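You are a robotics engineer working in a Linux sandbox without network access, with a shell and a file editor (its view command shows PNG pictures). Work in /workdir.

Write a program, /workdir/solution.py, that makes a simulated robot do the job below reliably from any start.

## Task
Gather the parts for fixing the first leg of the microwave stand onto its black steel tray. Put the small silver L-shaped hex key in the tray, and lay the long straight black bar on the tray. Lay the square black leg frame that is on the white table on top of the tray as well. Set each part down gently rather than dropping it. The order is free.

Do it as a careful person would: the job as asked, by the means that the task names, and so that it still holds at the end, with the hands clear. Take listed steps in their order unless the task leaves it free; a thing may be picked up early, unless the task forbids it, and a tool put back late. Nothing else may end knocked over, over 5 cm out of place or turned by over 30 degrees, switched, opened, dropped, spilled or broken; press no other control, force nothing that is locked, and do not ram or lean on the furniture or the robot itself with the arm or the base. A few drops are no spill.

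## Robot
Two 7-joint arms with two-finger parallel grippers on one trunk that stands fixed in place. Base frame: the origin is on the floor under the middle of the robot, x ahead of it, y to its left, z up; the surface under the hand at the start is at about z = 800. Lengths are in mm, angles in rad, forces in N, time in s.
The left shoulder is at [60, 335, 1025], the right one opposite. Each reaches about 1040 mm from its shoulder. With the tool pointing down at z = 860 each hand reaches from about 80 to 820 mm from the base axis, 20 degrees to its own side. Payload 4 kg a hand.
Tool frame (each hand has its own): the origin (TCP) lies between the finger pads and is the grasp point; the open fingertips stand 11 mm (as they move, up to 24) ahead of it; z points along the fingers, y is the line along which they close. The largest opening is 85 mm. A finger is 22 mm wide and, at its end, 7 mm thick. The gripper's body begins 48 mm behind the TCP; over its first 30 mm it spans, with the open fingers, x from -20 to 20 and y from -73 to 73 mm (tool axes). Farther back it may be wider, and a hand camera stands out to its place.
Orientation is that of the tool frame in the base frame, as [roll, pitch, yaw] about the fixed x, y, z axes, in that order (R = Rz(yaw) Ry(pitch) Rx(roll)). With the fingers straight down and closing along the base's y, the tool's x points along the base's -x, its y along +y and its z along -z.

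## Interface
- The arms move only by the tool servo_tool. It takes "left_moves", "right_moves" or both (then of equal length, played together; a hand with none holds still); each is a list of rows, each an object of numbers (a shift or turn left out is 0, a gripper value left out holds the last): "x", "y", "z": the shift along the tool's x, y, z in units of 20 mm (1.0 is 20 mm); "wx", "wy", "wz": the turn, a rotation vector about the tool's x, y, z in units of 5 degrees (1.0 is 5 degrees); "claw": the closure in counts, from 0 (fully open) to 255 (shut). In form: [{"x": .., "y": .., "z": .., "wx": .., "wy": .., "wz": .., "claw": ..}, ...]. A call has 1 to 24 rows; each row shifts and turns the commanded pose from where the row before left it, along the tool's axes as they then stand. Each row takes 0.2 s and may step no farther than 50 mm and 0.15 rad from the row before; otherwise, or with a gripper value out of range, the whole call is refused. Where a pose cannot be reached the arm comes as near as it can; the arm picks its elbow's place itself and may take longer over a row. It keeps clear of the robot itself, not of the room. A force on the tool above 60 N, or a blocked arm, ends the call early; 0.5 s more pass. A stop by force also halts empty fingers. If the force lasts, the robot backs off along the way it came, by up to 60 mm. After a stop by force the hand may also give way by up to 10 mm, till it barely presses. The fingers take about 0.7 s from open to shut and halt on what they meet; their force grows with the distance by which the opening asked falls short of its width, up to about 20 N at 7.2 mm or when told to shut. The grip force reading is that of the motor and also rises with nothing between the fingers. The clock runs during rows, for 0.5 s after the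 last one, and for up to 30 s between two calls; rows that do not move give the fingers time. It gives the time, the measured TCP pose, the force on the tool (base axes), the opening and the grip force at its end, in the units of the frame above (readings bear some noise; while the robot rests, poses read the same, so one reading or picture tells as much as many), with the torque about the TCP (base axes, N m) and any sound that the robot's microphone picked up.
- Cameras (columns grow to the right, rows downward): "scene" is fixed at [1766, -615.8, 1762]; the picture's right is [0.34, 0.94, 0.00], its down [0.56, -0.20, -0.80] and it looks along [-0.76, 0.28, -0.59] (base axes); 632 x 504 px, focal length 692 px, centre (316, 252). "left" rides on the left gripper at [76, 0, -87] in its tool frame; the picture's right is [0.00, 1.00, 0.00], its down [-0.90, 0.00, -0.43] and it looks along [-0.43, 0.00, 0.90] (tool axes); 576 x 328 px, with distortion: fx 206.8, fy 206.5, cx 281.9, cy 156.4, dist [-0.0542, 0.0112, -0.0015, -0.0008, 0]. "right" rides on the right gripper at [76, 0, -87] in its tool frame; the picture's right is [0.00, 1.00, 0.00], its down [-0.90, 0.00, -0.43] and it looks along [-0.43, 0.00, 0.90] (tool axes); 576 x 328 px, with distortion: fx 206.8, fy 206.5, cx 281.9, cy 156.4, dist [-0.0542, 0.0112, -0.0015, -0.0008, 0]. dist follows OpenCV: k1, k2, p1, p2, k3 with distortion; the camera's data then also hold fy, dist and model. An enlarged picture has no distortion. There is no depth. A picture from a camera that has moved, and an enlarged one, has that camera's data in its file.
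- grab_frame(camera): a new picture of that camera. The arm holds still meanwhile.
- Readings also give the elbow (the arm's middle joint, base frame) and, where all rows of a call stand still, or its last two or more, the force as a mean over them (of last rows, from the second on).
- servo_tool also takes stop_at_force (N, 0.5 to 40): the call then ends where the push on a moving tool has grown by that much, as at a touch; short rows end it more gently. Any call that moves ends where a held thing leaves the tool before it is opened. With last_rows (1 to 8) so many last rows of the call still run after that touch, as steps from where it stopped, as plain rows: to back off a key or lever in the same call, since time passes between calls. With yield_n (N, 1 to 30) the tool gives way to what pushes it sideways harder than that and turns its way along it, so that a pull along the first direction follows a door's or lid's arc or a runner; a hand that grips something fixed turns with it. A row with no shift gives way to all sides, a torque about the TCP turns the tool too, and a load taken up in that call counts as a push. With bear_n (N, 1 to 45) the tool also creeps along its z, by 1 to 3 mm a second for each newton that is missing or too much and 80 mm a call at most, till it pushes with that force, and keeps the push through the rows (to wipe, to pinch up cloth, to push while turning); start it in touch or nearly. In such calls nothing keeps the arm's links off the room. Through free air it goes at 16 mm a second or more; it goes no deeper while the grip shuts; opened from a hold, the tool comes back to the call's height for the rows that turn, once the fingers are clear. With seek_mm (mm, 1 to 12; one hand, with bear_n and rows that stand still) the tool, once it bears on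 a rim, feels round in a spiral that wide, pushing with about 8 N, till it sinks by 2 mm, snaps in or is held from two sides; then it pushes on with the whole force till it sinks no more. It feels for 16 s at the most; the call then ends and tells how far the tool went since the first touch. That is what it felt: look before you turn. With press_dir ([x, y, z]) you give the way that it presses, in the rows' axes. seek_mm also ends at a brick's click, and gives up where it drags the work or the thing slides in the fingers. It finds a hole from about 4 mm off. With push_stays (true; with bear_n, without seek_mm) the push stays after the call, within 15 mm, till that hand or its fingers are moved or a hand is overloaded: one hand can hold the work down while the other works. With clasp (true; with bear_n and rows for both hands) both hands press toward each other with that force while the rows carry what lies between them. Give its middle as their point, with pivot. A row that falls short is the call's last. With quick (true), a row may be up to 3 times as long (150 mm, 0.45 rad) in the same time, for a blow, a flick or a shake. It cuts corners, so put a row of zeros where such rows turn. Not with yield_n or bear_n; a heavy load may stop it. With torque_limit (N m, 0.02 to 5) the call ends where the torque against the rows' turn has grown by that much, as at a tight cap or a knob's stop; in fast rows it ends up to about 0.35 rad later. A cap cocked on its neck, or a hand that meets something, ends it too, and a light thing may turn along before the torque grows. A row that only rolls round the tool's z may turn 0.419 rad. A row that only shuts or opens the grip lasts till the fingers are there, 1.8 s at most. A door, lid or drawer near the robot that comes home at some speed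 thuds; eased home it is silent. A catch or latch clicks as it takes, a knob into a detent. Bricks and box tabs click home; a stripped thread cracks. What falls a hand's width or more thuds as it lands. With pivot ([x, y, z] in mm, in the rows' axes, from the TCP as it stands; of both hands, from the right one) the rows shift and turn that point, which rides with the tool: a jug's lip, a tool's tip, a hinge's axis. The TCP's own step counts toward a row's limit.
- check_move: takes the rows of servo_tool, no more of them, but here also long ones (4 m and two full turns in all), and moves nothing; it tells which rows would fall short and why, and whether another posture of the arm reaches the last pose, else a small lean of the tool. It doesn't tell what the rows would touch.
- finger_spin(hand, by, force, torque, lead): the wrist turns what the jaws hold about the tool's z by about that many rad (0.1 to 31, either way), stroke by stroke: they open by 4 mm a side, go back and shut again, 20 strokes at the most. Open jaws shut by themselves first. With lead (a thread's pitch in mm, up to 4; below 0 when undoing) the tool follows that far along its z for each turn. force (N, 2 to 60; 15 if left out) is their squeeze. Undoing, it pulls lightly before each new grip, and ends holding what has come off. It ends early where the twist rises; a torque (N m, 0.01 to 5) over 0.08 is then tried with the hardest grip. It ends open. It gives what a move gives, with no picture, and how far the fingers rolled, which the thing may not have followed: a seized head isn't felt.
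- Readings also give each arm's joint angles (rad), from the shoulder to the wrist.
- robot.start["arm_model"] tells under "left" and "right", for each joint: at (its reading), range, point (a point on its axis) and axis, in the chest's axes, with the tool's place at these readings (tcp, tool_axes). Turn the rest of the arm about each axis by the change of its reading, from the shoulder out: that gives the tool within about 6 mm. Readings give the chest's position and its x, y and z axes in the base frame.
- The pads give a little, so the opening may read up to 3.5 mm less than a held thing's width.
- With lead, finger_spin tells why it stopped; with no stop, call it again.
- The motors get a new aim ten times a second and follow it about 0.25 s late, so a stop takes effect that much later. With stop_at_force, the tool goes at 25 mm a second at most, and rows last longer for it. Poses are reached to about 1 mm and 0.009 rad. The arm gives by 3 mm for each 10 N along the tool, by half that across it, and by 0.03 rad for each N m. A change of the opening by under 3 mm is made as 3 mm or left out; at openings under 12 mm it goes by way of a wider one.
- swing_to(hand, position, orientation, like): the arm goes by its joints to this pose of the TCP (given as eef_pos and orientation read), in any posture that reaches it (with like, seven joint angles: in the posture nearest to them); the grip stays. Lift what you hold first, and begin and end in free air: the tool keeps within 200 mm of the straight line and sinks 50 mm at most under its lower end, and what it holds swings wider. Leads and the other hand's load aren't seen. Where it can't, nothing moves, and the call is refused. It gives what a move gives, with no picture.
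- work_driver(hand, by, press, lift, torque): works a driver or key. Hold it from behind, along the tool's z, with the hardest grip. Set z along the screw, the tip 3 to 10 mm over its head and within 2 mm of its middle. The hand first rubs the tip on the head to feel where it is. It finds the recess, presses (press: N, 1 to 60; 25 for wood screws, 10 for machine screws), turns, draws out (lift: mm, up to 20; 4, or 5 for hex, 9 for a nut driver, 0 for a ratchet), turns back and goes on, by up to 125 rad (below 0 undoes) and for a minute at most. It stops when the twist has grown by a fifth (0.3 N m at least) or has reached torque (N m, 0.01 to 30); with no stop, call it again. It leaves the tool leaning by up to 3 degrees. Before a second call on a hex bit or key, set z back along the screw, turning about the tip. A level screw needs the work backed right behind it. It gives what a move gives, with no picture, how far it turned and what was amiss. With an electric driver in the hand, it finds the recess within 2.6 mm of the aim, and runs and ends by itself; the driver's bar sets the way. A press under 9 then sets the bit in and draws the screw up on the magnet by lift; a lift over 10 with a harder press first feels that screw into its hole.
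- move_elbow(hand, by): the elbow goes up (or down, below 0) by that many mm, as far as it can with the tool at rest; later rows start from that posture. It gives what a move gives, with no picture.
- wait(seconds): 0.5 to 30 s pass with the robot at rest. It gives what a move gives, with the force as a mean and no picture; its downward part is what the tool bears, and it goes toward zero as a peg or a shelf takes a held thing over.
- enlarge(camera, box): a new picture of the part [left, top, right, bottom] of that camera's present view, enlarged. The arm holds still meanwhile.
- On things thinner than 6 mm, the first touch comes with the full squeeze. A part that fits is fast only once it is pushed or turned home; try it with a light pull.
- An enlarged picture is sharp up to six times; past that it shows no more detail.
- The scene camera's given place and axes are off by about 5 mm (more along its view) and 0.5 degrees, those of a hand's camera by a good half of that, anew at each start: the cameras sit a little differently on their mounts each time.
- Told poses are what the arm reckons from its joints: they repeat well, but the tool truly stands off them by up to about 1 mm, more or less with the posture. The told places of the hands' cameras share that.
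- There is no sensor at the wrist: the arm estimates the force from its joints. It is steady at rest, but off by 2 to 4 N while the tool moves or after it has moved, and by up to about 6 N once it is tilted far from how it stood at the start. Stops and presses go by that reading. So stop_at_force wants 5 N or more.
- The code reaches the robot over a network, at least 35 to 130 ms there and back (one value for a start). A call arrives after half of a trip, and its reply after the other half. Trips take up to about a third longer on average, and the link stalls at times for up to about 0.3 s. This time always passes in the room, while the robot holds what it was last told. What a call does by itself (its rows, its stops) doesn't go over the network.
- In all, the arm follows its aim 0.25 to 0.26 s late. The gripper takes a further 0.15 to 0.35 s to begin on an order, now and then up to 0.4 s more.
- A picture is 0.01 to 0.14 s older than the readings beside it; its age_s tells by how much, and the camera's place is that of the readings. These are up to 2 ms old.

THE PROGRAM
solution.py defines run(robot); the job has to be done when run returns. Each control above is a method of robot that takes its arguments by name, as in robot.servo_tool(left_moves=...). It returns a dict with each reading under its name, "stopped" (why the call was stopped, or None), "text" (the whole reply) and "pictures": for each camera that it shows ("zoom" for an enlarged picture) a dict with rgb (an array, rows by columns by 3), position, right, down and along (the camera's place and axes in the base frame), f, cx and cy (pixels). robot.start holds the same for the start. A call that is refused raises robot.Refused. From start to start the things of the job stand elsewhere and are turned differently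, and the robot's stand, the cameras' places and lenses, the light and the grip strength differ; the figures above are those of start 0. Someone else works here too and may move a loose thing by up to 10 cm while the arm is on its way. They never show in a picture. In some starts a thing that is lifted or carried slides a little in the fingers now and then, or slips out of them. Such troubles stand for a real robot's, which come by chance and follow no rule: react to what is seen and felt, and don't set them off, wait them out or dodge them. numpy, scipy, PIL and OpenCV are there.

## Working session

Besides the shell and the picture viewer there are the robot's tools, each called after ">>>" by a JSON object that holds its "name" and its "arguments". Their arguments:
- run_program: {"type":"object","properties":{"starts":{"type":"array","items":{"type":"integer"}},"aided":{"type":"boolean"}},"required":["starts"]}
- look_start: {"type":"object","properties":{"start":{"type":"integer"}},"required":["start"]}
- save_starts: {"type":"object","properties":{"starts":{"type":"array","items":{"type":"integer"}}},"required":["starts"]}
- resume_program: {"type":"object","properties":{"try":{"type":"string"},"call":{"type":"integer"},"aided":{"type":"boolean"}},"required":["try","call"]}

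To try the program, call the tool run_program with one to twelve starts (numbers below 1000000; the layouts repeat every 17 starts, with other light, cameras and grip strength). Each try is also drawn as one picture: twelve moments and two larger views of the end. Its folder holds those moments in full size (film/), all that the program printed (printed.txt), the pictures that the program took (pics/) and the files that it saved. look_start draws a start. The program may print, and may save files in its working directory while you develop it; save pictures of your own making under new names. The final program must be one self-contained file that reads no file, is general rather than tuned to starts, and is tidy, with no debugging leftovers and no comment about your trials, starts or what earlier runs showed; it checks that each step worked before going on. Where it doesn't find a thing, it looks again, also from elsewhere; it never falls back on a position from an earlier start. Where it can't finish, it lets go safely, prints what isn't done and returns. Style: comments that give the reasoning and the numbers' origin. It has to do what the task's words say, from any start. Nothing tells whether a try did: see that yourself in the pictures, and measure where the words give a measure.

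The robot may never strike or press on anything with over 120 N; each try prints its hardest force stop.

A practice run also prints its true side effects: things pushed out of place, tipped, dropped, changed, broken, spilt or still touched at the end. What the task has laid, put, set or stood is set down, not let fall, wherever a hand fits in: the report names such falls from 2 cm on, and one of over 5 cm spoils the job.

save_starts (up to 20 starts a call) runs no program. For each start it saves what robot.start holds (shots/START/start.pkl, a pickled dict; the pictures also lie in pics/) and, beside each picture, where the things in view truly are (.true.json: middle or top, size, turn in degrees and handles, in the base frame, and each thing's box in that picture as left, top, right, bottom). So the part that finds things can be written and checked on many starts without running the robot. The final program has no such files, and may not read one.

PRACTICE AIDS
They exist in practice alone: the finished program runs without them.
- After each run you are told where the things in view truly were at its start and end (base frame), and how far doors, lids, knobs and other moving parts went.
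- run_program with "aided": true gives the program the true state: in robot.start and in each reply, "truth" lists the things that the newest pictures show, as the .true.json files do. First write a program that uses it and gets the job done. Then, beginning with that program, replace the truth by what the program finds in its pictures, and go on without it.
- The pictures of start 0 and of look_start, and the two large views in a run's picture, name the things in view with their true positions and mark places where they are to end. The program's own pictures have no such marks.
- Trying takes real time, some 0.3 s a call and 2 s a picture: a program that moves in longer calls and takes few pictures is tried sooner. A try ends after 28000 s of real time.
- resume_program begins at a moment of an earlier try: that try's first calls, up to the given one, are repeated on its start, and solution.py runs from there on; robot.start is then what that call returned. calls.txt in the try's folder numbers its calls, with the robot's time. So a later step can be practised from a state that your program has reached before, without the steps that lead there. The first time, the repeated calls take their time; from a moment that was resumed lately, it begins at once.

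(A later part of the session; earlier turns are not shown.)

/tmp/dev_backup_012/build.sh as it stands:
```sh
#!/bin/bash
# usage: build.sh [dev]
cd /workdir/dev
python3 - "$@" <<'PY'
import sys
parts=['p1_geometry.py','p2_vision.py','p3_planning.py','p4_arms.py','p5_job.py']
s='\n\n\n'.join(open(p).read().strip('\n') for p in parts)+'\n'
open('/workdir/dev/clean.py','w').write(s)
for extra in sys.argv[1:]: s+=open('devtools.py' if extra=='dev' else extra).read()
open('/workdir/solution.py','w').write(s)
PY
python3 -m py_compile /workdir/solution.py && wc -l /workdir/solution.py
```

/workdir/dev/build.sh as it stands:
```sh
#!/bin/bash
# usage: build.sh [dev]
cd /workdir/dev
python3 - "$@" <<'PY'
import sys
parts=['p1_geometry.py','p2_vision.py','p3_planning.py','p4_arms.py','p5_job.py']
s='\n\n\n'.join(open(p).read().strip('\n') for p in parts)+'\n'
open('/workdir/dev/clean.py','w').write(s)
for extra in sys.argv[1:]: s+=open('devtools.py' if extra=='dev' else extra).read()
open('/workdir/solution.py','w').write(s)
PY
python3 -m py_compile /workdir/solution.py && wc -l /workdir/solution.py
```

```bash
cd /workdir/dev && cat p3*.py p4*.py
```

```text
# ---------------------------------------------------------------------------- planning

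HOVER = 55.0        # this far over a grip the fingers clear the part, also one that leans
OVER_RIM = 16.0     # a carried part clears the rim by this: room to sag, yet little to fall
TOW_LIFT = 55.0     # one side lifted by this brings nearly half of a part above the rim
OUT_OF_REACH = 50.0  # a cost above that of any workable plan
FINGERS_DOWN = turned([np.pi, 0, 0])


@dataclass
class Plan:
    """One handling of a part: the tool poses on it (in its own frame) and where it is to go."""
    grips: dict
    opening: float
    goal: np.ndarray
    hinge: np.ndarray = None    # for a part that is drawn along: how it is tipped meanwhile

    def tools(self, pose):
        return {hand: pose @ grip for hand, grip in self.grips.items()}


def bearing(hand, tool):
    """Wrist place from the shoulder, its direction, and the tool's turn from that direction."""
    wrist = tool[..., :3, 3] - HAND_LENGTH * tool[..., :3, 2] - SHOULDER[hand]
    azimuth = np.arctan2(wrist[..., 1], wrist[..., 0])
    return wrist, azimuth, wrap(yaw_of(tool) - azimuth)


def strain(hand, tool):
    """Cost of tool poses with the elbow up: 0 at ease, 1 near a joint's end, inf past it."""
    wrist, azimuth, roll = bearing(hand, tool)
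    span = np.linalg.norm(wrist, axis=-1)
    out = np.hypot(wrist[..., 0], wrist[..., 1])
    at_wrist = np.arccos(np.clip((FOREARM**2 + span**2 - UPPER_ARM**2) / (2 * FOREARM * span), -1, 1))
    ahead = tool[..., 0, 2] * np.cos(azimuth) + tool[..., 1, 2] * np.sin(azimuth)
    bend = np.arctan2(wrist[..., 2], out) - at_wrist - np.arctan2(tool[..., 2, 2], ahead)
    # Room left before: a straight arm (735), a folded one (243), the shoulder's own axis,
    # the wrist's full bend (2.04), a straight wrist, and the end of its roll (3.05).
    room = np.stack([(728 - span) / 45, (span - 252) / 50, (out - 170) / 60,
                     (1.92 - bend) / 0.2, (bend - 0.2) / 0.2, (2.4 - abs(roll)) / 0.8])
    cost = (np.clip(1 - room, 0, 1) ** 2).sum(axis=0)
    return np.where(room.min(axis=0) < 0, np.inf, cost)


def grip_strain(hand, tool):
    return strain(hand, tool) + strain(hand, raised(tool, HOVER))


def grip_places(part, step):
    """Level frames on a part's members, x along the member, where a finger has room."""
    ends = np.vstack(part.members)
    room = FINGER_WIDTH / 2 + part.height * (0.5 if part.name == KEY else 1.5)
    places = []
    for a, b in part.members:
        along = (b - a) / np.linalg.norm(b - a)
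        count = int(np.linalg.norm(b - a) / 2 // step)
        for point in (a + b) / 2 + np.outer(np.arange(-count, count + 1) * step, along):
            if np.linalg.norm(ends - point, axis=1).min() >= room:
                places.append(planar(*point[:2], np.arctan2(along[1], along[0])))
    return np.array(places)


def grip_styles(part, opening, leans=(0,)):
    """Tool poses in a grip place's frame, and their costs.

    Tilting along a member keeps the pads flat on its sides and adds reach.  Leaning across
    it adds reach too, but holds only well enough to draw the part over the table.  The key
    is widest 2.5 mm above the table, where upright fingers have only their very edge; a
    tilted pad gets its corner farther round it.
    """
    tilts, best_tilt, clearance = ((24, -24, 36), 30, 0) if part.name == KEY else ((0, 12, -12, 24, -24, 36), 0, 2.5)
    tools, costs = [], []
    for flip, tilt, lean in product((0, np.pi), tilts, leans):
        # The lowest corner of the open fingers keeps the clearance from the surface.
        height = (clearance + FINGER_WIDTH / 2 * np.sin(abs(tilt) * DEG)
                  + (opening + FINGER_THICKNESS) / 2 * np.sin(abs(lean) * DEG))
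        aside = np.sign(tilt) * 8 if part.name == KEY else (part.height / 2 - height) * np.tan(tilt * DEG)
        tools.append(planar(0, 0, flip, height) @ planar(aside, 0, 0) @ turned([lean * DEG, 0, 0])
                     @ turned([0, -tilt * DEG, 0]) @ FINGERS_DOWN @ planar(0, 0, 0, -TIP))
        costs.append(((abs(tilt) - best_tilt) / 30) ** 2 + (lean / 12) ** 2)
    return np.array(tools), np.array(costs)


def crowding(world, part, tools, opening):
    """Cost of fingers coming down close to other things (inf on one), or as they did in vain before."""
    across = np.array([opening / 6, opening / 2, opening / 2 + FINGER_THICKNESS])
    marks = block(np.array([-1, 0, 1]) * FINGER_WIDTH / 2, np.r_[across, -across], (TIP, TIP - RIM))
    tips = apply(tools, marks)
    hurdles = world.hurdles(part)
    distance, nearest = cKDTree(hurdles[:, :2]).query(tips[..., :2])
    room = np.where(hurdles[nearest, 2] > tips[..., 2] - 6, distance, np.inf).min(axis=-1)
    misses = sum(np.linalg.norm(tips - apply(miss, marks), axis=-1).max(axis=-1) < 15 for miss in world.misses)
    return np.where(room < 4, np.inf, 2 * np.clip(1 - room / 16, 0, 1) + 2 * misses)


def goals(world, part):
    """Poses in which a part may end, and their costs."""
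    if part.name == KEY:
        # In the gaps between the diagonals, one of which the bar will take.
        spots = [(x, y, yaw, 0.3 * bool(x)) for x, y in ((0, 110), (0, -110), (145, 0), (-145, 0))
                 for yaw in range(0, 360, 15)]
    elif part.name == BAR:
        # At 35 degrees both ends are about 40 mm from all walls.
        spots = [(0, 0, yaw, 0) for yaw in (35, 145, 215, 325)]
    else:
        # Square to the tray the frame would slip in at one side.  Turned a little, two
        # corners reach over the long rims and it lies level on four points.  With its legs
        # across the tray, the closed part (27 mm off its middle) is centred and turned more.
        spots = [(0, 0, base + side * turn, (turn - 12) / 20)
                 for base in (90, 270) for side in (1, -1) for turn in (12, 22, 32)]
        spots += [(27 * np.sin(yaw * DEG), -27 * np.cos(yaw * DEG), yaw, 1.0) for yaw in (27, 153, 207, 333)]
    x, y, yaw, costs = np.array(spots, float).T
    poses = world.tray.pose @ planar(x, y, yaw * DEG, RIM if part.name == FRAME else SHEET)
    hurdles = world.hurdles(part)
    hurdles = hurdles[hurdles[:, 2] > poses[0, 2, 3] + 2]
    if len(hurdles):
        room = cKDTree(hurdles[:, :2]).query(apply(poses, part.outline)[..., :2])[0].min(axis=1)
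        costs = costs + 5 * np.clip(1 - room / 20, 0, 1)
    return poses, costs


def holds(part, places):
    """Balanced ways to hold a part: ({hand: index of a grip place}, cost)."""
    arms = places[:, :2, 3] - part.balance[:2]
    if part.name != FRAME:
        offsets = np.linalg.norm(arms, axis=1)
        return [({hand: i}, (offset / 25) ** 2) for hand in HANDS
                for i, offset in enumerate(offsets) if offset < (40 if part.name == KEY else 10)]
    # Two places on opposite members, with the balance point on the line between them.
    found = []
    for i, j in product(range(len(places)), repeat=2):
        span = arms[j] - arms[i]
        parallel = abs(places[i, :2, 0] @ places[j, :2, 0]) > 0.9
        if parallel and abs(span @ places[i, :2, 1]) > 100:
            miss = abs(arms[i, 0] * span[1] - arms[i, 1] * span[0]) / np.linalg.norm(span)
            if miss < 8:
                found.append(({"left": i, "right": j}, (miss / 20) ** 2))
    return found


class Planner:
    """Ways to get one part onto the tray from where it lies, best first."""

    def __init__(self, world, part, opening):
        self.world, self.part, self.opening = world, part, opening
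        self.pose = part.pose
        self.places = grip_places(part, 7 if part.name == KEY else 22)
        self.holds = holds(part, self.places)
        styles, self.style_costs = grip_styles(part, opening)
        self.grips = self.places[:, None] @ styles
        self.goals, self.goal_costs = goals(world, part)

    def _hand_costs(self, hand, place, poses, crowded):
        tools = poses[:, None] @ self.grips[place]
        costs = grip_strain(hand, tools)
        return costs + crowding(self.world, self.part, tools, self.opening) if crowded else costs

    def _carry_costs(self, starts, crowded):
        """For each hold: its cost [start, goal] and each hand's best style [start, goal]."""
        turn = abs(wrap(yaw_of(self.goals) - yaw_of(starts)[:, None]))
        common = self.goal_costs + np.where(turn > 105 * DEG, np.inf, 0.3 * turn**2)
        best = {}
        for hold, hold_cost in self.holds:
            for hand, place in hold.items():
                if (hand, place) not in best:
                    # At the goal the fingers only open, so crowding there is not fatal.
                    ends = self.goals[:, None] @ self.grips[place]
                    at_goal = (grip_strain(hand, ends) + self.style_costs
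                               + np.minimum(crowding(self.world, self.part, ends, self.opening), 2) / 4)
                    costs = self._hand_costs(hand, place, starts, crowded)[:, None] + at_goal
                    best[hand, place] = costs.min(axis=2), costs.argmin(axis=2)
            total = common + hold_cost + sum(best[item][0] for item in hold.items())
            if len(hold) == 2:
                # The left hand stays well to the left of the right one, so the arms never cross.
                span = self.places[hold["left"], :3, 3] - self.places[hold["right"], :3, 3]
                apart = np.minimum((starts[:, 1, :3] @ span)[:, None], self.goals[:, 1, :3] @ span)
                total = np.where(apart < 260, np.inf, total)
            yield hold, total, {hand: best[hand, place][1] for hand, place in hold.items()}

    def carries(self, start):
        """Plans that lift the part and take it straight to its place."""
        ways = [raised(between(start, goal, np.linspace(0.15, 0.85, 6)), RIM) for goal in self.goals]
        plans = []
        for hold, total, styles in self._carry_costs(start[None], crowded=True):
            for goal in np.flatnonzero(np.isfinite(total[0])):
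                grips = {hand: self.grips[place, styles[hand][0, goal]] for hand, place in hold.items()}
                midway = sum(strain(hand, ways[goal] @ grip).max() for hand, grip in grips.items())
                if np.isfinite(midway):
                    plans.append((total[0, goal] + midway, Plan(grips, self.opening, self.goals[goal])))
        return [plan for _, plan in sorted(plans, key=lambda entry: entry[0])]

    def _hinge(self, place, lift):
        """Tip the part about its far edge till the gripped side is `lift` above the table."""
        out = place[:3, 1 if self.part.name == FRAME else 0]
        out = out * np.copysign(1, (place[:3, 3] - self.part.balance) @ out)
        reach = self.part.outline @ out
        return turned(np.cross(out, [0, 0, 1]) * lift / np.ptp(reach), about=out * reach.min())

    def _draw_grips(self):
        """The few best one-handed grips at each place: (cost, hand, place, grip)."""
        styles, style_costs = grip_styles(self.part, self.opening, leans=(0, 12, -12, 22, -22))
        grips = self.places[:, None] @ styles
        common = style_costs + crowding(self.world, self.part, self.pose @ grips, self.opening)
        for hand in HANDS:
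            costs = common + grip_strain(hand, self.pose @ grips)
            for place, row in enumerate(costs):
                for style in np.argsort(row)[:3]:
                    if np.isfinite(row[style]):
                        yield row[style], hand, self.places[place], grips[place, style]

    def draws(self):
        """Plans that draw the part over the table to where it can be lifted, or toward there."""
        part, start = self.part, levelled(self.pose, TABLE)
        grips = list(self._draw_grips())
        if part.name == KEY or not grips:
            return
        # One gripper can steer the light bar, but the frame only follows a straight pull.
        steps = np.arange(-450, 451, 25)
        turns = np.array([0] if part.name == FRAME else [0, 20, -20, 40, -40]) * DEG
        dx, dy, turn = np.array([m for m in product(steps, steps, turns) if 40 < np.hypot(*m[:2]) <= 450]).T
        ends = planar(start[0, 3] + dx, start[1, 3] + dy, yaw_of(start) + turn, TABLE)
        length = np.hypot(dx, dy)

        hurdles = cKDTree(self.world.hurdles(part)[:, :2])
        body = part.spine[::4]
        wanted = part.height / 2 + 22
        room_now = hurdles.query(apply(start, body)[:, :2])[0]
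        room_then = hurdles.query(apply(ends, body)[..., :2], distance_upper_bound=self.opening)[0]
        on_table = (room_then.min(axis=1) >= self.opening) & (self.pose[2, 3] < TABLE + 1)

        afterwards = np.full(len(ends), np.inf)
        for _, total, _ in self._carry_costs(ends, crowded=False):
            afterwards = np.minimum(afterwards, total.min(axis=1))
        way_left = np.linalg.norm(ends[:, :2, 3] - self.world.tray.pose[:2, 3], axis=1)
        end_costs = (np.minimum(1.5 * afterwards, OUT_OF_REACH + way_left / 20)
                     + length / 300 + turn**2 + np.where(on_table, 0, 1.5))
        # The table is only known to reach as near to the robot as the tray does.
        end_costs[ends[:, 0, 3] < min(self.world.tray.pose[0, 3], start[0, 3])] = np.inf

        costs = np.empty((len(ends), len(grips)))
        for index, (cost, hand, place, grip) in enumerate(grips):
            arm = start[:2, :2] @ (place[:2, 3] - part.balance[:2])
            # Friction on the frame is about 3 N; 0.5 N m about the vertical pries the jaws apart.
            lever = abs(arm[0] * dy - arm[1] * dx) / length * (part.name == FRAME)
            pushed = (arm[0] * dx + arm[1] * dy < 0) * (part.name == FRAME)
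            costs[:, index] = (cost + end_costs + grip_strain(hand, raised(ends, 20) @ grip) + pushed
                               + np.where(lever > 120, np.inf, (lever / 90) ** 2))
        choices = [(costs[end, index], end, index) for end, row in enumerate(np.argsort(costs, axis=1)[:, :3])
                   for index in row if np.isfinite(costs[end, index])]

        for _, end, index in sorted(choices):
            _, hand, place, grip = grips[index]
            hinge = self._hinge(place, 3 if on_table[end] else TOW_LIFT)
            low = apply(hinge, body)[:, 2] < RIM + 5
            sweep = between(start, ends[end], np.linspace(0, 1, int(length[end] / 15) + 2))
            room = hurdles.query(apply(sweep, body[low])[..., :2], distance_upper_bound=wanted)[0]
            if room.min() < max(min(wanted, room_now[low].min() - 2), part.height / 2):
                continue
            goal = self.world.rest(part, ends[end])
            if self._rests_well(goal) and (np.isinf(afterwards[end]) or self.carries(goal)):
                yield Plan({hand: grip}, self.opening, goal, hinge)

    def _rests_well(self, pose):
        """Whether the part lies steady there, and not on or close beside the clutter."""
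        outline = apply(pose, self.part.outline)
        low = outline[outline[:, 2] < TABLE + CLUTTER_HEIGHT + 3]
        room = cKDTree(low[:, :2]).query(self.world.clutter[:, :2])[0]
        return (room > 20).all() and not self.world.telling_nudges(self.part, pose)


# ---------------------------------------------------------------------------- the arms

ROW_MM, ROW_ANGLE, MAX_ROWS = 20.0, 5 * DEG, 24     # servo_tool's units and limit
# Speeds in mm and rad a row.  A stop acts 0.25 s late: creeping, that is 0.6 mm or 2 N.
FREE, LOADED, CLOSE, SLOW, CREEP = (40, 0.13), (12, 0.04), (5, 0.03), (1.8, 0.02), (0.5, 0.01)
PARK_HEIGHT = 280.0     # about as high over the table as the hands start
TOUCH_FORCE = 7.0       # above the 2 to 4 N by which the force reading wanders


def rows_along(start, poses):
    """servo_tool rows that lead from `start` through `poses`."""
    rows = []
    for pose in poses:
        step = np.linalg.inv(start) @ pose
        values = np.r_[step[:3, 3] / ROW_MM, Rotation.from_matrix(step[:3, :3]).as_rotvec() / ROW_ANGLE]
        rows.append(dict(zip(("x", "y", "z", "wx", "wy", "wz"), map(float, values))))
        start = pose
    return rows


def wrist_turn(hand, start, end):
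    """Turn about the vertical between two tool poses, the way round that the wrist allows."""
    return sum(bearing(hand, end)[1:]) - sum(bearing(hand, start)[1:])


def row_count(start, end, speed, turn=0.0):
    angle = Rotation.from_matrix((planar(0, 0, turn) @ start)[:3, :3].T @ end[:3, :3]).magnitude()
    distance = np.linalg.norm(end[:3, 3] - start[:3, 3])
    return int(max(distance / speed[0], (abs(turn) + angle) / speed[1])) + 1


def lookout(hand, tool, height):
    """The tool pose `height` higher, drawn toward the shoulder as far as reach demands."""
    azimuth = bearing(hand, tool)[1]
    back = np.arange(0, 500, 10)
    poses = planar(-back * np.cos(azimuth), -back * np.sin(azimuth), 0, height) @ tool
    return poses[np.argmin(strain(hand, poses) + back / 40)]


class Arms:
    """Moves the hands to poses and keeps the newest readings."""

    def __init__(self, robot):
        self.robot, self.state = robot, robot.start
        # Rows count from the commanded pose, which the measured one only approximates.
        self.aim = {hand: self.tool(hand) for hand in HANDS}
        self.parked = set()

    def tool(self, hand):
        return tool_pose(self.state, hand)

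    def gap(self, hand):
        return self.state[hand + "_finger_gap"]

    def _servo(self, rows, **options):
        self.state = self.robot.servo_tool(**{hand + "_moves": rows[hand] for hand in rows}, **options)

    def _take_aim(self, hand, asked):
        """Note the commanded pose after a move, and tell whether the hand got where it was asked."""
        arrived = not self.state["stopped"] and np.linalg.norm(self.tool(hand)[:3, 3] - asked[:3, 3]) < 8
        exactly = arrived and hand + " hand out of reach" not in self.state["text"]
        self.aim[hand] = asked if exactly else self.tool(hand)
        return arrived

    def follow(self, paths, **options):
        """Lead the hands through equally long lists of poses; False if they did not get there."""
        self.parked -= set(paths)
        for first in range(0, len(next(iter(paths.values()))), MAX_ROWS):
            pieces = {hand: path[first:first + MAX_ROWS] for hand, path in paths.items()}
            self._servo({hand: rows_along(self.aim[hand], piece) for hand, piece in pieces.items()}, **options)
            if not all([self._take_aim(hand, piece[-1]) for hand, piece in pieces.items()]):
                return False
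        return True

    def _paths(self, starts, ends, speed):
        turns = {hand: wrist_turn(hand, starts[hand], ends[hand]) for hand in ends}
        count = max(row_count(starts[hand], ends[hand], speed, turns[hand]) for hand in ends)
        shares = np.arange(1, count + 1) / count
        return {hand: between(starts[hand], ends[hand], shares, turns[hand]) for hand in ends}

    def go(self, ends, speed, **options):
        return self.follow(self._paths(self.aim, ends, speed), **options)

    def can_go(self, stations):
        """Whether the robot's own check passes the hands through these stations."""
        at, rows = self.aim, {hand: [] for hand in stations[0]}
        for ends in stations:
            for hand, path in self._paths(at, ends, (200, 0.8)).items():
                rows[hand] += rows_along(at[hand], path)
            at = ends
        try:
            reply = self.robot.check_move(**{hand + "_moves": rows[hand][:MAX_ROWS] for hand in rows})
        except self.robot.Refused:
            return False
        return "would fall short" not in reply["text"]

    def rise(self, hands, by):
        if hands:
            self.go({hand: raised(self.aim[hand], by) for hand in hands}, LOADED)

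    def set_fingers(self, hands, opening):
        """Open or shut; 0 to 255 counts span 85 to 0 mm.  Still rows cover the gripper's delay."""
        count = round(255 * (1 - opening / 85))
        self._servo({hand: [{"claw": count}, {}, {}, {}] for hand in hands})

    def hover(self, hand, place):
        """High over a place, or as near to it as the arm reaches, with the camera on the far side."""
        away = place - SHOULDER[hand][:2]
        down = planar(*place, np.arctan2(away[1], away[0]), TABLE) @ FINGERS_DOWN
        self.go({hand: lookout(hand, down, PARK_HEIGHT)}, FREE)

    def park(self, hand):
        """Beside the work and out of the scene camera's way, elbow up, wrist in mid-range."""
        if hand in self.parked:
            return
        # A swing may sink by 50 mm, so it begins well above the things on the table.
        low = TABLE + 150 - self.tool(hand)[2, 3]
        if low > 0:
            self.go({hand: lookout(hand, self.aim[hand], low)}, FREE)
        x, y, yaw, z = 300, 560 * SIDE[hand], 0.7 * SIDE[hand], TABLE + PARK_HEIGHT
        try:
            self.state = self.robot.swing_to(hand=hand, position=[x, y, z], orientation=[np.pi, 0, yaw],
                                             like=[-0.75, 0.1, 0, 1.7, 0, 1.3, 0])
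            self._take_aim(hand, planar(x, y, yaw, z) @ FINGERS_DOWN)
        except self.robot.Refused:
            self.hover(hand, np.array([x, y]))
        self.parked.add(hand)
```

```bash
cd /workdir/dev && cat p5*.py; cat devtools.py; cat /tmp/replay.txt | head -80; ps aux | grep t_replay | head; nproc
```

```text
# ---------------------------------------------------------------------------- looking

class Eyes:
    """Takes the pictures that keep the world up to date."""

    def __init__(self, robot, arms, world):
        self.robot, self.arms, self.world = robot, arms, world
        self.finder = Finder(world)
        self.scene = self._view("scene", robot.start["pictures"]["scene"])

    def _view(self, camera, picture):
        return View(camera, picture, self.arms.state, self.finder.mounts)

    def _grab(self, camera):
        return self._view(camera, self.robot.grab_frame(camera=camera)["pictures"][camera])

    def _zoom(self, around, radius):
        """The scene camera's view of a circle on the table."""
        ring = planar(*around[:2, 3], np.linspace(-np.pi, np.pi, 17), TABLE)[:, :3] @ [radius, 0, 0, 1]
        pixels = np.clip(self.scene.project(ring), 0, self.scene.shade.shape[::-1]).astype(int)
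        if np.ptp(pixels, axis=0).min() < 30:
            return self._grab("scene")
        box = np.r_[pixels.min(axis=0), pixels.max(axis=0)].tolist()
        return self._view("scene", self.robot.enlarge(camera="scene", box=box)["pictures"]["zoom"])

    def first_look(self):
        """Find the large things.  The far scene camera misplaces them; the near ones set it right."""
        views = [self._view(camera, self.robot.start["pictures"][camera]) for camera in CAMERAS]
        found = [thing for thing in (self.world.tray, self.world.frame, self.world.bar)
                 if self.finder.find(thing, [self.scene], WORKSPACE, WORKSPACE_REACH)]
        for thing in found:
            self.finder.find(thing, views)

    def locate(self, thing, hands=()):
        """Look for a thing near where it is expected, also with the cameras of these hands."""
        views = [self._zoom(thing.pose, thing.radius + NEARBY)] + [self._grab(hand) for hand in hands]
        return self.finder.find(thing, views, thing.pose, NEARBY, np.pi if thing.name == KEY else 30 * DEG)

    def _peer(self, thing, around):
        """Look down on a place with the nearer hand, from high enough to see 300 mm round it."""
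        hand = "left" if around[1, 3] > 0 else "right"
        self.arms.hover(hand, around[:2, 3])
        views = [self._grab(hand)]
        self.arms.park(hand)
        return self.finder.find(thing, views, around, 300)

    def _scan(self, thing):
        """Look for a thing all over the scene camera's picture."""
        scene = self._grab("scene")
        if thing.name != KEY:
            return self.finder.find(thing, [scene], WORKSPACE, WORKSPACE_REACH)
        # The key is only two pixels thick there: enlarge the likeliest places, then the tray.
        hidden = scene.hidden(self.world.others(thing))
        places = [(pose, NEARBY) for pose in search(thing, scene, hidden, WORKSPACE, WORKSPACE_REACH, np.pi, 6)]
        places.append((self.world.tray.pose, 260))
        return any(self.finder.find(thing, [self._zoom(around, thing.radius + reach)], around, reach)
                   for around, reach in places)

    def _seek(self, thing):
        """Look where a thing was, from afar and from above; then everywhere, in the same two ways."""
        if thing.pose is not None and (self.locate(thing) or self._peer(thing, thing.pose)):
            return True
        return self._scan(thing) or any(self._peer(thing, planar(x, y, 0, TABLE))
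                                        for y, x in product((600, 200, -200, -600), (350, 750)))

    def survey(self):
        """With the hands out of the way, find everything.  A thing once found is masked out."""
        world = self.world
        for hand in HANDS:
            self.arms.park(hand)
        for thing in (world.tray, world.frame, world.bar, world.key):
            thing.found = self._seek(thing)
            if not world.tray.found:
                return
        world.clutter = small_things(self._grab("scene"), world.others(None))


# ---------------------------------------------------------------------------- the job

LOOK_HEIGHT = 120.0     # from this far over a grip the hand camera takes in most of a part
OVERSHOOT = 2.0         # aiming this much too deep makes sure of contact, with about 6 N
CREEP_WAY = 8.0         # steel on steel is stiff, so the last of a descent is crept
PLAN_PLAY = 25.0        # a plan keeps about this much room, so it holds if things shift by less
FINGER_PLAY = 13.0      # room on each side of a part between the open fingers
TRIES = 10              # handlings of one part before it is given up


class Handling:
    """Takes a part, moves it and sets it down as a plan says, as far as that goes well."""

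    def __init__(self, job, part, plan):
        self.arms, self.eyes, self.world = job.arms, job.eyes, job.world
        self.part, self.plan = part, plan
        self.hands = list(plan.grips)

    def perform(self):
        try:
            if self._take():
                (self._carry if self.plan.hinge is None else self._draw)()
        finally:
            self._set_down()
            self._let_go()
        self.eyes.locate(self.part, self.hands)

    def _holding(self):
        """The gap may read 3.5 mm under the part's width, or over it if the part is cocked."""
        width = self.part.height
        return [hand for hand in self.hands if max(width - 5, 1.2) < self.arms.gap(hand) < width + 8]

    def _has_moved(self, thing, by):
        """Look at a thing again: someone may have moved it while the hands were on their way."""
        before = thing.pose
        return self.eyes.locate(thing, self.hands) and thing.shift(before, thing.pose) > by

    def _take(self):
        """Shut the fingers on the part.  False if it is not where the plan expects it."""
        arms, part, plan = self.arms, self.part, self.plan
        planned = part.pose
        arms.set_fingers(self.hands, plan.opening)
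        arms.go({hand: lookout(hand, tool, LOOK_HEIGHT) for hand, tool in plan.tools(planned).items()}, FREE)
        if self.eyes.locate(part, self.hands) and part.shift(planned, part.pose) < PLAN_PLAY and self._straddle():
            # For the thin key the fingertips rest on the surface.
            arms.go(plan.tools(raised(part.pose, -OVERSHOOT if part.name == KEY else 0)), CREEP)
            arms.set_fingers(self.hands, 0)
            if self._holding() == self.hands:
                return True
        self.world.misses += plan.tools(planned).values()
        return False

    def _straddle(self):
        """Bring the open fingers down beside the part, feeling for anything in their way."""
        arms, part, pose = self.arms, self.part, self.part.pose
        if not (arms.go(self.plan.tools(raised(pose, RIM + 18)), LOADED)
                and arms.go(self.plan.tools(raised(pose, 4)), CLOSE, stop_at_force=10)):
            return False
        if self._has_moved(part, FINGER_PLAY):
            return False
        # The closing fingers will centre the part where they stand.
        part.pose = pose
        return True

    def _lead(self, end, speed, **options):
        """Move the held part to `end`, easing in and out.  False if it stopped short or was lost."""
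        part, grips = self.part, {hand: self.plan.grips[hand] for hand in self._holding()}
        count = max(row_count(part.pose @ grip, end @ grip, speed) for grip in grips.values())
        pace = np.r_[0.3, 0.7, np.ones(max(count - 2, 0)), 0.7, 0.3]
        way = between(part.pose, end, np.cumsum(pace) / pace.sum())
        arrived = self.arms.follow({hand: way @ grip for hand, grip in grips.items()}, **options)
        hand = next(iter(grips))
        part.pose = self.arms.aim[hand] @ np.linalg.inv(grips[hand])
        if self._holding() != list(grips):
            print(f"The {part.name} slipped out of the fingers.")
            return False
        return arrived

    def _carry(self):
        """Lift the part just over the rim and bring it above its place."""
        part, tray, goal = self.part, self.world.tray, self.plan.goal
        on_tray = np.linalg.inv(tray.pose) @ goal
        height = max(self.world.hurdles(part)[:, 2].max(), part.pose[2, 3]) + OVER_RIM
        if self._lead(levelled(part.pose, height), CLOSE) and self._lead(levelled(goal, height), LOADED):
            if self._has_moved(tray, 8):
                self._lead(levelled(tray.pose @ on_tray, height), LOADED)

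    def _draw(self):
        """Raise the gripped side and pull the part along, its far edge sliding on the table."""
        large = [thing for thing in (self.world.tray, self.world.frame) if thing.found and thing is not self.part]
        if any(self._has_moved(thing, PLAN_PLAY) for thing in large):
            return
        if self._lead(levelled(self.part.pose, TABLE) @ self.plan.hinge, CLOSE):
            self._lead(levelled(self.plan.goal, TABLE) @ self.plan.hinge, LOADED)

    def _set_down(self):
        """Lower what is still held till it is borne, so that nothing falls when the fingers open."""
        rest, holding = self.world.rest(self.part, self.part.pose), self._holding()
        if holding:
            self.arms.rise(set(self.hands) - set(holding), 30)
            end = raised(rest, -OVERSHOOT)
            way = max(((self.part.pose - end) @ self.plan.grips[holding[0]])[2, 3], CREEP_WAY)
            near = between(self.part.pose, end, [1 - CREEP_WAY / way])[0]
            if self._lead(near, SLOW, stop_at_force=TOUCH_FORCE):
                self._lead(end, CREEP, stop_at_force=TOUCH_FORCE)
        self.part.pose = rest

    def _let_go(self):
        arms = self.arms
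        arms.set_fingers(self.hands, self.plan.opening)
        arms.rise(self.hands, HOVER)
        arms.go({hand: lookout(hand, arms.aim[hand], LOOK_HEIGHT - HOVER) for hand in self.hands}, FREE)


class Job:
    def __init__(self, robot):
        self.arms = Arms(robot)
        self.world = World()
        self.eyes = Eyes(robot, self.arms, self.world)
        self.tries = dict.fromkeys(self.world.parts, TRIES)

    def _choose(self, part):
        """The best plan that the robot's own check passes, with narrower fingers if need be."""
        for slack in (2 * FINGER_PLAY, FINGER_PLAY):
            planner = Planner(self.world, part, part.height + slack)
            for plans in (planner.carries(part.pose), planner.draws()):
                for plan in islice(plans, 8):
                    stations = [raised(part.pose, HOVER), part.pose, raised(plan.goal, 30), plan.goal]
                    if self.arms.can_go([plan.tools(station) for station in stations]):
                        return plan
        return None

    def step(self):
        """Look at everything, then handle the first part that needs it.  False if none can be."""
        world = self.world
        self.eyes.survey()
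        for part in world.parts if world.tray.found else ():
            if part.found and self.tries[part] and not world.in_place(part) and not world.covered(part):
                world.put_on_top(part)
                plan = self._choose(part)
                if plan:
                    self.tries[part] -= 1
                    Handling(self, part, plan).perform()
                    return True
        return False

    def report(self):
        if not self.world.tray.found:
            print("Not done: the tray was not found.")
        for part in self.world.parts:
            if self.world.in_place(part):
                print(f"The {part.name} lies on the tray.")
            else:
                print(f"Not done: the {part.name} {'is not in its place' if part.found else 'was not found'}.")


def run(robot):
    job = Job(robot)
    try:
        job.eyes.first_look()
        while job.step():
            pass
    except robot.Refused as refusal:
        print(f"Stopped, as the robot refused a call: {refusal}")
    job.report()

# ================= development logging (not part of the final file)
import pickle, time
np.set_printoptions(precision=1, suppress=True, linewidth=200)
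LOG=open('log.txt','w')
_print=print
def print(*a):
    _print(*a,file=LOG,flush=True)
    if not str(a[0]).startswith(' '): _print(*a)
def fmt(p): return 'None' if p is None else f"{p[:3,3]} yaw {yaw_of(p)/DEG:.1f} tilt {np.degrees(np.arccos(min(1,abs(p[2,2])))):.1f}"
def patch(cls,name):
    def deco(f):
        old=getattr(cls,name); setattr(cls,name,lambda *a,**k:f(old,*a,**k))
    return deco
@patch(Arms,'_servo')
def _(old,arms,rows,**opt):
    old(arms,rows,**opt); l=arms.state
    extra=[x for x in l['text'].split('\n') if not x.startswith(('t:','left_','right_','chest')) and 'joints allow' not in x]
    for h in rows:
        print('   ',l['t'],h[0],len(rows[h]),l[h+'_eef_pos'],'F',l[h+'_force'],'T',l[h+'_ft_torque'],'gap',l[h+'_finger_gap'],l[h+'_grasp_force'],'q',np.array(l[h+'_joint angles']),opt or '')
    if extra: print('      !!',' | '.join(extra)[:400])
@patch(Arms,'can_go')
def _(old,*a):
    r=old(*a)
    if not r: print('   check fails')
    return r
@patch(View,'__init__')
def _(old,v,camera,picture,readings,mounts):
    old(v,camera,picture,readings,mounts); v.raw=(camera,picture,{k:x for k,x in readings.items() if k not in('pictures','truth')})
COUNT=[0]
@patch(Finder,'_best_fit')
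def _(old,F,thing,views,around,reach,turn):
    w=F.world; n=COUNT[0]; COUNT[0]+=1
    d=dict(tag=thing.name,args=(around,reach,turn),mounts=F.mounts.copy(),cov=F.covariance,stack=[(t.name,t.pose,t.boxes) for t in w.stack],
           state=views[0].raw[2],pics={v.raw[0]:{**v.raw[1],'rgb':cv2.imencode('.png',v.raw[1]['rgb'])[1]} for v in views})
    t0=time.process_time(); f=old(F,thing,views,around,reach,turn)
    if f is None: print('  see',n,thing.name,'nothing'); return f
    d['pose']=f.pose; d['boxes']=f.boxes; pickle.dump(d,open(f'look{n:02d}.pkl','wb'))
    asp=[k for k,b in enumerate(thing.aspects) if b is f.boxes][0]
    print('  see',n,thing.name,''.join(v.raw[0][0] for v in views),int(reach),fmt(f.pose),'asp',asp,'shift %.0f'%(-1 if thing.pose is None else thing.shift(thing.pose,f.pose)),
          'sup %.2f'%f.support(),' '.join('%.2f/%.2f'%x for x in zip(f.scores,f.seen)),'%.1fs'%(time.process_time()-t0))
    return f
@patch(Finder,'find')
def _(old,F,thing,*a):
    r=old(F,thing,*a)
    if not r: print('NOTSEEN',COUNT[0]-1,thing.name)
    return r
@patch(Handling,'_take')
def _(old,h):
    r=old(h)
    if not r: print('TAKEFAIL',h.part.name,h.arms.state['t'])
    return r
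@patch(Job,'_choose')
def _(old,job,part):
    plan=old(job,part); o=[]
    if plan is None: print('NOPLAN',part.name); return plan
    for h,g in plan.grips.items():
        T=part.pose@g; o.append(f"{h[0]} at {g[:2,3].round()} tilt {np.degrees(np.arcsin(T[2,0])):.0f} lean {np.degrees(np.arcsin(T[2,1])):.0f}")
    print(' PLAN',part.name,'carry' if plan.hinge is None else 'draw',fmt(plan.goal),'; '.join(o),'open',plan.opening)
    return plan
012_start15
012_start16
012_start2040
    33 leg frame d19 sup 0.72 [ 506.8 -398.2  811.8] was [ 500.5 -398.4  811.9] nudged True
    34 leg frame d19 sup 0.77 [ 508.2 -398.6  811.8] was [ 500.  -398.4  811.8] nudged True
012_start2041
012_start2042
012_start2043
012_start2044
012_start2045
012_start2046
012_start2047
    11 hex key d0 sup 0.33 [542.4 508.7 800. ] was [542.4 508.7 800. ] nudged False
012_start2048
012_start2049
agent     6526  0.0  0.0   4320  2660 ?        S    18:53   0:00 grep t_replay
2
```

```bash
cd /workdir/dev && ./build.sh dev && cat t_plan.py && sleep 240; cat /tmp/replay.txt | tail -30
```

```text
1278 /workdir/solution.py
# offline: run the planner through whole jobs on true (and displaced) layouts
exec(open('/workdir/dev/vlib.py').read()); exec(open('/workdir/dev/p3_planning.py').read())
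from multiprocessing import Pool
def layout(s):
    tr=json.load(open(glob.glob(f'/workdir/shots/{s}/pics/*scene.true.json')[0]))
    return tr if isinstance(tr,list) else tr['things']
def make(s,seed):
    tr=layout(s); P=true_poses(tr); w=World(); rng=np.random.default_rng(seed)
    for n,p in P.items(): th=getattr(w,n); th.pose=p; th.found=True
    sc=[t for t in tr if 'screw' in t['name']]
    w.clutter=np.vstack([apply(planar(*t['centre'][:2],t['yaw']*DEG,TABLE+16),block(np.linspace(-20,20,9),(-6,6),(0,))) for t in sc]+[np.zeros((0,3))])
    moved=''
    if seed:
        for _ in range(200):
            th=w.stack[rng.integers(4)]
            if th.pose is None: continue
            a=rng.uniform(0,6.3); r=rng.uniform(50,100); old=th.pose
            th.pose=planar(old[0,3]+r*np.cos(a),old[1,3]+r*np.sin(a),yaw_of(old)+rng.uniform(-20,20)*DEG,TABLE)
            if cKDTree(w.hurdles(th)[:,:2]).query(apply(th.pose,th.outline)[:,:2])[0].min()>8 and th.pose[0,3]>300: moved=f'{th.name} {r*np.cos(a):.0f},{r*np.sin(a):.0f}'; break
            th.pose=old
    return w,moved
def job(a):
    s,seed=a; w,moved=make(s,seed); out=[]
    for part in w.parts:
        if part.pose is None: out.append('?'); continue
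        for k in range(5):
            w.put_on_top(part); plan=None
            for slack in (26,12):
                pl=Planner(w,part,part.height+slack)
                plan=next(iter(pl.carries(part.pose)),None) or next(pl.draws(),None)
                if plan: break
            if not plan: out.append(f'NOPLAN({part.name} {part.pose[:2,3]})'); break
            way=between(part.pose,plan.goal,np.linspace(0,1,9))
            st=max(strain(h,raised(way,20)@g).max() for h,g in plan.grips.items())
            tl='/'.join('%d'%round(np.degrees(np.arcsin((part.pose@g)[2,0]))) for g in plan.grips.values())
            ln=max(abs(np.degrees(np.arcsin((part.pose@g)[2,1]))) for g in plan.grips.values())
            out.append(f"{part.name[:3]}:{'C' if plan.hinge is None else 'D'}{''.join(h[0] for h in plan.grips)}[{st:.1f} t{tl}{' L%d'%ln if ln>8 else ''}]")
            part.pose=w.rest(part,plan.goal)
            if w.in_place(part): break
        else: out.append('LOOP')
    return f'{s:3d} {seed:2d} {moved:22s} '+' '.join(out)
if __name__=='__main__':
    seeds=eval(sys.argv[1]); ss=eval(sys.argv[2]) if len(sys.argv)>2 else range(17)
    with Pool(2) as p:
        for r in p.imap(job,[(s,k and k*17+s) for k in seeds for s in ss]): print(r,flush=True)
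012_start15
012_start16
012_start2040
    33 leg frame d19 sup 0.72 [ 506.8 -398.2  811.8] was [ 500.5 -398.4  811.9] nudged True
    34 leg frame d19 sup 0.77 [ 508.2 -398.6  811.8] was [ 500.  -398.4  811.8] nudged True
012_start2041
012_start2042
012_start2043
012_start2044
012_start2045
012_start2046
012_start2047
    11 hex key d0 sup 0.33 [542.4 508.7 800. ] was [542.4 508.7 800. ] nudged False
012_start2048
012_start2049
015_start0
    12 hex key d12 sup 0.70 [418.7 307.5 818.1] was [416.4 308.  813.4] nudged True
    16 hex key d23 sup 0.72 [415.2 308.4 802. ] was [415.7 306.6 813.6] nudged True
    56 leg frame d13 sup 0.64 [400.1  72.6 822. ] was [389.9  73.9 822. ] nudged False
    58 leg frame d11 sup 0.65 [403.1  73.8 822. ] was [408.5  73.9 822. ] nudged False
    60 hex key d7 sup 0.88 [445.3 320.2 802. ] was [438.3 317.9 802. ] nudged True
015_start1
    18 hex key d36 sup 0.84 [436.7 230.6 814.6] was [440.2 238.3 813.6] nudged True
015_start10
    18 hex key d57 sup 0.73 [403.9 272.5 802. ] was [382.3 299.1 800. ] nudged True
```

>>> {"name": "run_program", "arguments": {"starts": [4,208,235,14,3,3001,3002,3003]}}

```text
start 4: the program ran to its end; ended at 295 s after 130 calls; force stops 0; side effects: none; picture: runs/021_start4/film.png
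truly, at the start (base frame, mm): hex key middle [259.0, 454.0, 802.0], turned -53.0 degrees; steel tray middle [394.0, 115.0, 811.0], turned 90.0 degrees; brace bar middle [768.0, 296.0, 809.0], turned 69.0 degrees; leg frame middle [799.0, -439.0, 809.0], turned 159.0 degrees; screw middle [315.0, -281.0, 805.0], turned -116.0 degrees; screw middle [313.0, -297.0, 805.0], turned -116.0 degrees; screw middle [295.0, -354.0, 805.0], turned 56.0 degrees; screw middle [287.0, -363.0, 805.0], turned -121.0 degrees; screw middle [281.0, -373.0, 805.0], turned 59.0 degrees; screw middle [275.0, -383.0, 805.0], turned -123.0 degrees
truly, at the end (base frame, mm): hex key middle [510.0, 122.0, 804.0], turned -60.0 degrees; steel tray middle [394.0, 115.0, 811.0], turned 90.0 degrees; brace bar middle [393.0, 113.0, 811.0], turned 55.0 degrees; leg frame middle [394.0, 115.0, 831.0], turned 168.0 degrees; screw middle [275.0, -383.0, 805.0], turned -123.0 degrees; screw middle [281.0, -373.0, 805.0], turned 59.0 degrees; screw middle [287.0, -363.0, 805.0], turned -121.0 degrees; screw middle [295.0, -354.0, 805.0], turned 56.0 degrees; screw middle [313.0, -297.0, 805.0], turned -116.0 degrees; screw middle [315.0, -281.0, 805.0], turned -116.0 degrees
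The hex key lies on the tray.
The bar lies on the tray.
The leg frame lies on the tray.

start 208: the program ran to its end; ended at 286 s after 129 calls; force stops 0; side effects: none; picture: runs/021_start208/film.png
truly, at the start (base frame, mm): hex key middle [259.0, 454.0, 802.0], turned -53.0 degrees; steel tray middle [394.0, 115.0, 811.0], turned 90.0 degrees; brace bar middle [768.0, 296.0, 809.0], turned 69.0 degrees; leg frame middle [799.0, -439.0, 809.0], turned 159.0 degrees; screw middle [315.0, -281.0, 805.0], turned -116.0 degrees; screw middle [313.0, -297.0, 805.0], turned -116.0 degrees; screw middle [295.0, -354.0, 805.0], turned 56.0 degrees; screw middle [287.0, -363.0, 805.0], turned -121.0 degrees; screw middle [281.0, -373.0, 805.0], turned 59.0 degrees; screw middle [275.0, -383.0, 805.0], turned -123.0 degrees
truly, at the end (base frame, mm): hex key middle [293.0, 126.0, 804.0], turned -45.0 degrees; steel tray middle [394.0, 115.0, 811.0], turned 90.0 degrees; brace bar middle [392.0, 115.0, 811.0], turned 55.0 degrees; leg frame middle [392.0, 119.0, 831.0], turned 168.0 degrees; screw middle [275.0, -383.0, 805.0], turned -123.0 degrees; screw middle [281.0, -373.0, 805.0], turned 59.0 degrees; screw middle [287.0, -363.0, 805.0], turned -121.0 degrees; screw middle [295.0, -354.0, 805.0], turned 56.0 degrees; screw middle [313.0, -297.0, 805.0], turned -116.0 degrees; screw middle [315.0, -281.0, 805.0], turned -116.0 degrees
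The hex key lies on the tray.
The bar lies on the tray.
The leg frame lies on the tray.

start 235: the program ran to its end; ended at 348 s after 158 calls; force stops 0; side effects: none; picture: runs/021_start235/film.png
truly, at the start (base frame, mm): hex key middle [293.0, 348.0, 802.0], turned -93.0 degrees; steel tray middle [444.0, -35.0, 811.0], turned 90.0 degrees; brace bar middle [801.0, 173.0, 809.0], turned -84.0 degrees; leg frame middle [710.0, -532.0, 809.0], turned 9.0 degrees; screw middle [365.0, -431.0, 805.0], turned -116.0 degrees; screw middle [363.0, -447.0, 805.0], turned -116.0 degrees; screw middle [345.0, -504.0, 805.0], turned 56.0 degrees; screw middle [337.0, -512.0, 805.0], turned -121.0 degrees; screw middle [331.0, -523.0, 805.0], turned 59.0 degrees; screw middle [325.0, -532.0, 805.0], turned -123.0 degrees
truly, at the end (base frame, mm): hex key middle [563.0, -34.0, 804.0], turned -86.0 degrees; steel tray middle [444.0, -35.0, 811.0], turned 90.0 degrees; brace bar middle [441.0, -38.0, 811.0], turned -55.0 degrees; leg frame middle [440.0, -34.0, 831.0], turned -11.0 degrees; screw middle [325.0, -532.0, 805.0], turned -123.0 degrees; screw middle [331.0, -523.0, 805.0], turned 59.0 degrees; screw middle [337.0, -512.0, 805.0], turned -121.0 degrees; screw middle [345.0, -504.0, 805.0], turned 56.0 degrees; screw middle [363.0, -447.0, 805.0], turned -116.0 degrees; screw middle [365.0, -431.0, 805.0], turned -116.0 degrees
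NOTSEEN 9 hex key
The hex key lies on the tray.
The bar lies on the tray.
The leg frame lies on the tray.

start 14: the program ran to its end; ended at 348 s after 161 calls; force stops 0; side effects: none; picture: runs/021_start14/film.png
truly, at the start (base frame, mm): hex key middle [293.0, 348.0, 802.0], turned -93.0 degrees; steel tray middle [444.0, -35.0, 811.0], turned 90.0 degrees; brace bar middle [801.0, 173.0, 809.0], turned -84.0 degrees; leg frame middle [710.0, -532.0, 809.0], turned 9.0 degrees; screw middle [365.0, -431.0, 805.0], turned -116.0 degrees; screw middle [363.0, -447.0, 805.0], turned -116.0 degrees; screw middle [345.0, -504.0, 805.0], turned 56.0 degrees; screw middle [337.0, -513.0, 805.0], turned -121.0 degrees; screw middle [331.0, -523.0, 805.0], turned 59.0 degrees
truly, at the end (base frame, mm): hex key middle [566.0, -35.0, 804.0], turned -90.0 degrees; steel tray middle [444.0, -35.0, 811.0], turned 90.0 degrees; brace bar middle [441.0, -36.0, 811.0], turned -55.0 degrees; leg frame middle [441.0, -35.0, 831.0], turned 13.0 degrees; screw middle [325.0, -533.0, 805.0], turned -123.0 degrees; screw middle [331.0, -523.0, 805.0], turned 59.0 degrees; screw middle [337.0, -513.0, 805.0], turned -121.0 degrees; screw middle [345.0, -504.0, 805.0], turned 56.0 degrees; screw middle [363.0, -447.0, 805.0], turned -116.0 degrees; screw middle [365.0, -431.0, 805.0], turned -116.0 degrees
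The hex key lies on the tray.
The bar lies on the tray.
The leg frame lies on the tray.

start 3: the program ran to its end; ended at 334 s after 161 calls; force stops 0; side effects: none; picture: runs/021_start3/film.png
truly, at the start (base frame, mm): hex key middle [389.0, 574.0, 802.0], turned 56.0 degrees; steel tray middle [421.0, 290.0, 811.0], turned -180.0 degrees; brace bar middle [934.0, 73.0, 809.0], turned 129.0 degrees; leg frame middle [606.0, -450.0, 809.0], turned -180.0 degrees; screw middle [365.0, -281.0, 805.0], turned -116.0 degrees; screw middle [363.0, -297.0, 805.0], turned -116.0 degrees; screw middle [345.0, -354.0, 805.0], turned 56.0 degrees; screw middle [337.0, -363.0, 805.0], turned -121.0 degrees; screw middle [331.0, -373.0, 805.0], turned 59.0 degrees; screw middle [325.0, -383.0, 805.0], turned -123.0 degrees
truly, at the end (base frame, mm): hex key middle [403.0, 185.0, 804.0], turned 61.0 degrees; steel tray middle [421.0, 290.0, 811.0], turned -180.0 degrees; brace bar middle [417.0, 291.0, 811.0], turned 146.0 degrees; leg frame middle [428.0, 317.0, 831.0], turned 153.0 degrees; screw middle [325.0, -383.0, 805.0], turned -123.0 degrees; screw middle [331.0, -373.0, 805.0], turned 59.0 degrees; screw middle [337.0, -363.0, 805.0], turned -121.0 degrees; screw middle [345.0, -354.0, 805.0], turned 56.0 degrees; screw middle [363.0, -297.0, 805.0], turned -116.0 degrees; screw middle [365.0, -281.0, 805.0], turned -116.0 degrees
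The hex key lies on the tray.
The bar lies on the tray.
The leg frame lies on the tray.

start 3001: the program ran to its end; ended at 296 s after 133 calls; force stops 0; side effects: none; picture: runs/021_start3001/film.png
truly, at the start (base frame, mm): hex key middle [387.0, 384.0, 802.0], turned -21.0 degrees; steel tray middle [494.0, 65.0, 811.0], turned 90.0 degrees; brace bar middle [947.0, 128.0, 809.0], turned 131.0 degrees; leg frame middle [690.0, -426.0, 809.0], turned 90.0 degrees; screw middle [415.0, -331.0, 805.0], turned -116.0 degrees; screw middle [413.0, -347.0, 805.0], turned -116.0 degrees; screw middle [395.0, -404.0, 805.0], turned 56.0 degrees; screw middle [387.0, -412.0, 805.0], turned -121.0 degrees; screw middle [381.0, -422.0, 805.0], turned 59.0 degrees; screw middle [375.0, -432.0, 805.0], turned -123.0 degrees
truly, at the end (base frame, mm): hex key middle [383.0, 80.0, 804.0], turned -15.0 degrees; steel tray middle [494.0, 65.0, 811.0], turned 90.0 degrees; brace bar middle [490.0, 67.0, 811.0], turned 125.0 degrees; leg frame middle [490.0, 65.0, 831.0], turned 32.0 degrees; screw middle [375.0, -432.0, 805.0], turned -123.0 degrees; screw middle [381.0, -422.0, 805.0], turned 59.0 degrees; screw middle [387.0, -412.0, 805.0], turned -121.0 degrees; screw middle [395.0, -404.0, 805.0], turned 56.0 degrees; screw middle [413.0, -347.0, 805.0], turned -116.0 degrees; screw middle [415.0, -331.0, 805.0], turned -116.0 degrees
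The hex key lies on the tray.
The bar lies on the tray.
The leg frame lies on the tray.

start 3002: the program ran to its end; ended at 295 s after 131 calls; force stops 0; side effects: none; picture: runs/021_start3002/film.png
truly, at the start (base frame, mm): hex key middle [406.0, 450.0, 802.0], turned 120.0 degrees; steel tray middle [394.0, 15.0, 811.0], turned 90.0 degrees; brace bar middle [699.0, 209.0, 809.0], turned -99.0 degrees; leg frame middle [658.0, -596.0, 809.0], turned -179.0 degrees
truly, at the end (base frame, mm): hex key middle [493.0, 11.0, 804.0], turned 120.0 degrees; steel tray middle [394.0, 15.0, 811.0], turned 90.0 degrees; brace bar middle [393.0, 12.0, 811.0], turned -125.0 degrees; leg frame middle [395.0, 17.0, 831.0], turned -168.0 degrees; screw middle [275.0, -482.0, 805.0], turned -123.0 degrees; screw middle [281.0, -473.0, 805.0], turned 59.0 degrees; screw middle [287.0, -462.0, 805.0], turned -121.0 degrees; screw middle [295.0, -454.0, 805.0], turned 56.0 degrees; screw middle [313.0, -397.0, 805.0], turned -116.0 degrees; screw middle [315.0, -381.0, 805.0], turned -116.0 degrees
The hex key lies on the tray.
The bar lies on the tray.
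The leg frame lies on the tray.

start 3003: the program ran to its end; ended at 292 s after 130 calls; force stops 0; side effects: none; picture: runs/021_start3003/film.png
truly, at the start (base frame, mm): hex key middle [684.0, 411.0, 802.0], turned -116.0 degrees; steel tray middle [430.0, -66.0, 811.0], turned -92.0 degrees; brace bar middle [783.0, -74.0, 809.0], turned -95.0 degrees; leg frame middle [688.0, -576.0, 809.0], turned 172.0 degrees; screw middle [365.0, -381.0, 805.0], turned -116.0 degrees; screw middle [363.0, -397.0, 805.0], turned -116.0 degrees; screw middle [345.0, -454.0, 805.0], turned 56.0 degrees; screw middle [337.0, -462.0, 805.0], turned -121.0 degrees
truly, at the end (base frame, mm): hex key middle [545.0, -80.0, 804.0], turned -137.0 degrees; steel tray middle [430.0, -66.0, 811.0], turned -92.0 degrees; brace bar middle [429.0, -66.0, 811.0], turned -57.0 degrees; leg frame middle [428.0, -64.0, 831.0], turned -170.0 degrees; screw middle [325.0, -482.0, 805.0], turned -123.0 degrees; screw middle [331.0, -473.0, 805.0], turned 59.0 degrees; screw middle [337.0, -462.0, 805.0], turned -121.0 degrees; screw middle [345.0, -454.0, 805.0], turned 56.0 degrees; screw middle [363.0, -397.0, 805.0], turned -116.0 degrees; screw middle [365.0, -381.0, 805.0], turned -116.0 degrees
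The hex key lies on the tray.
The bar lies on the tray.
The leg frame lies on the tray.
```

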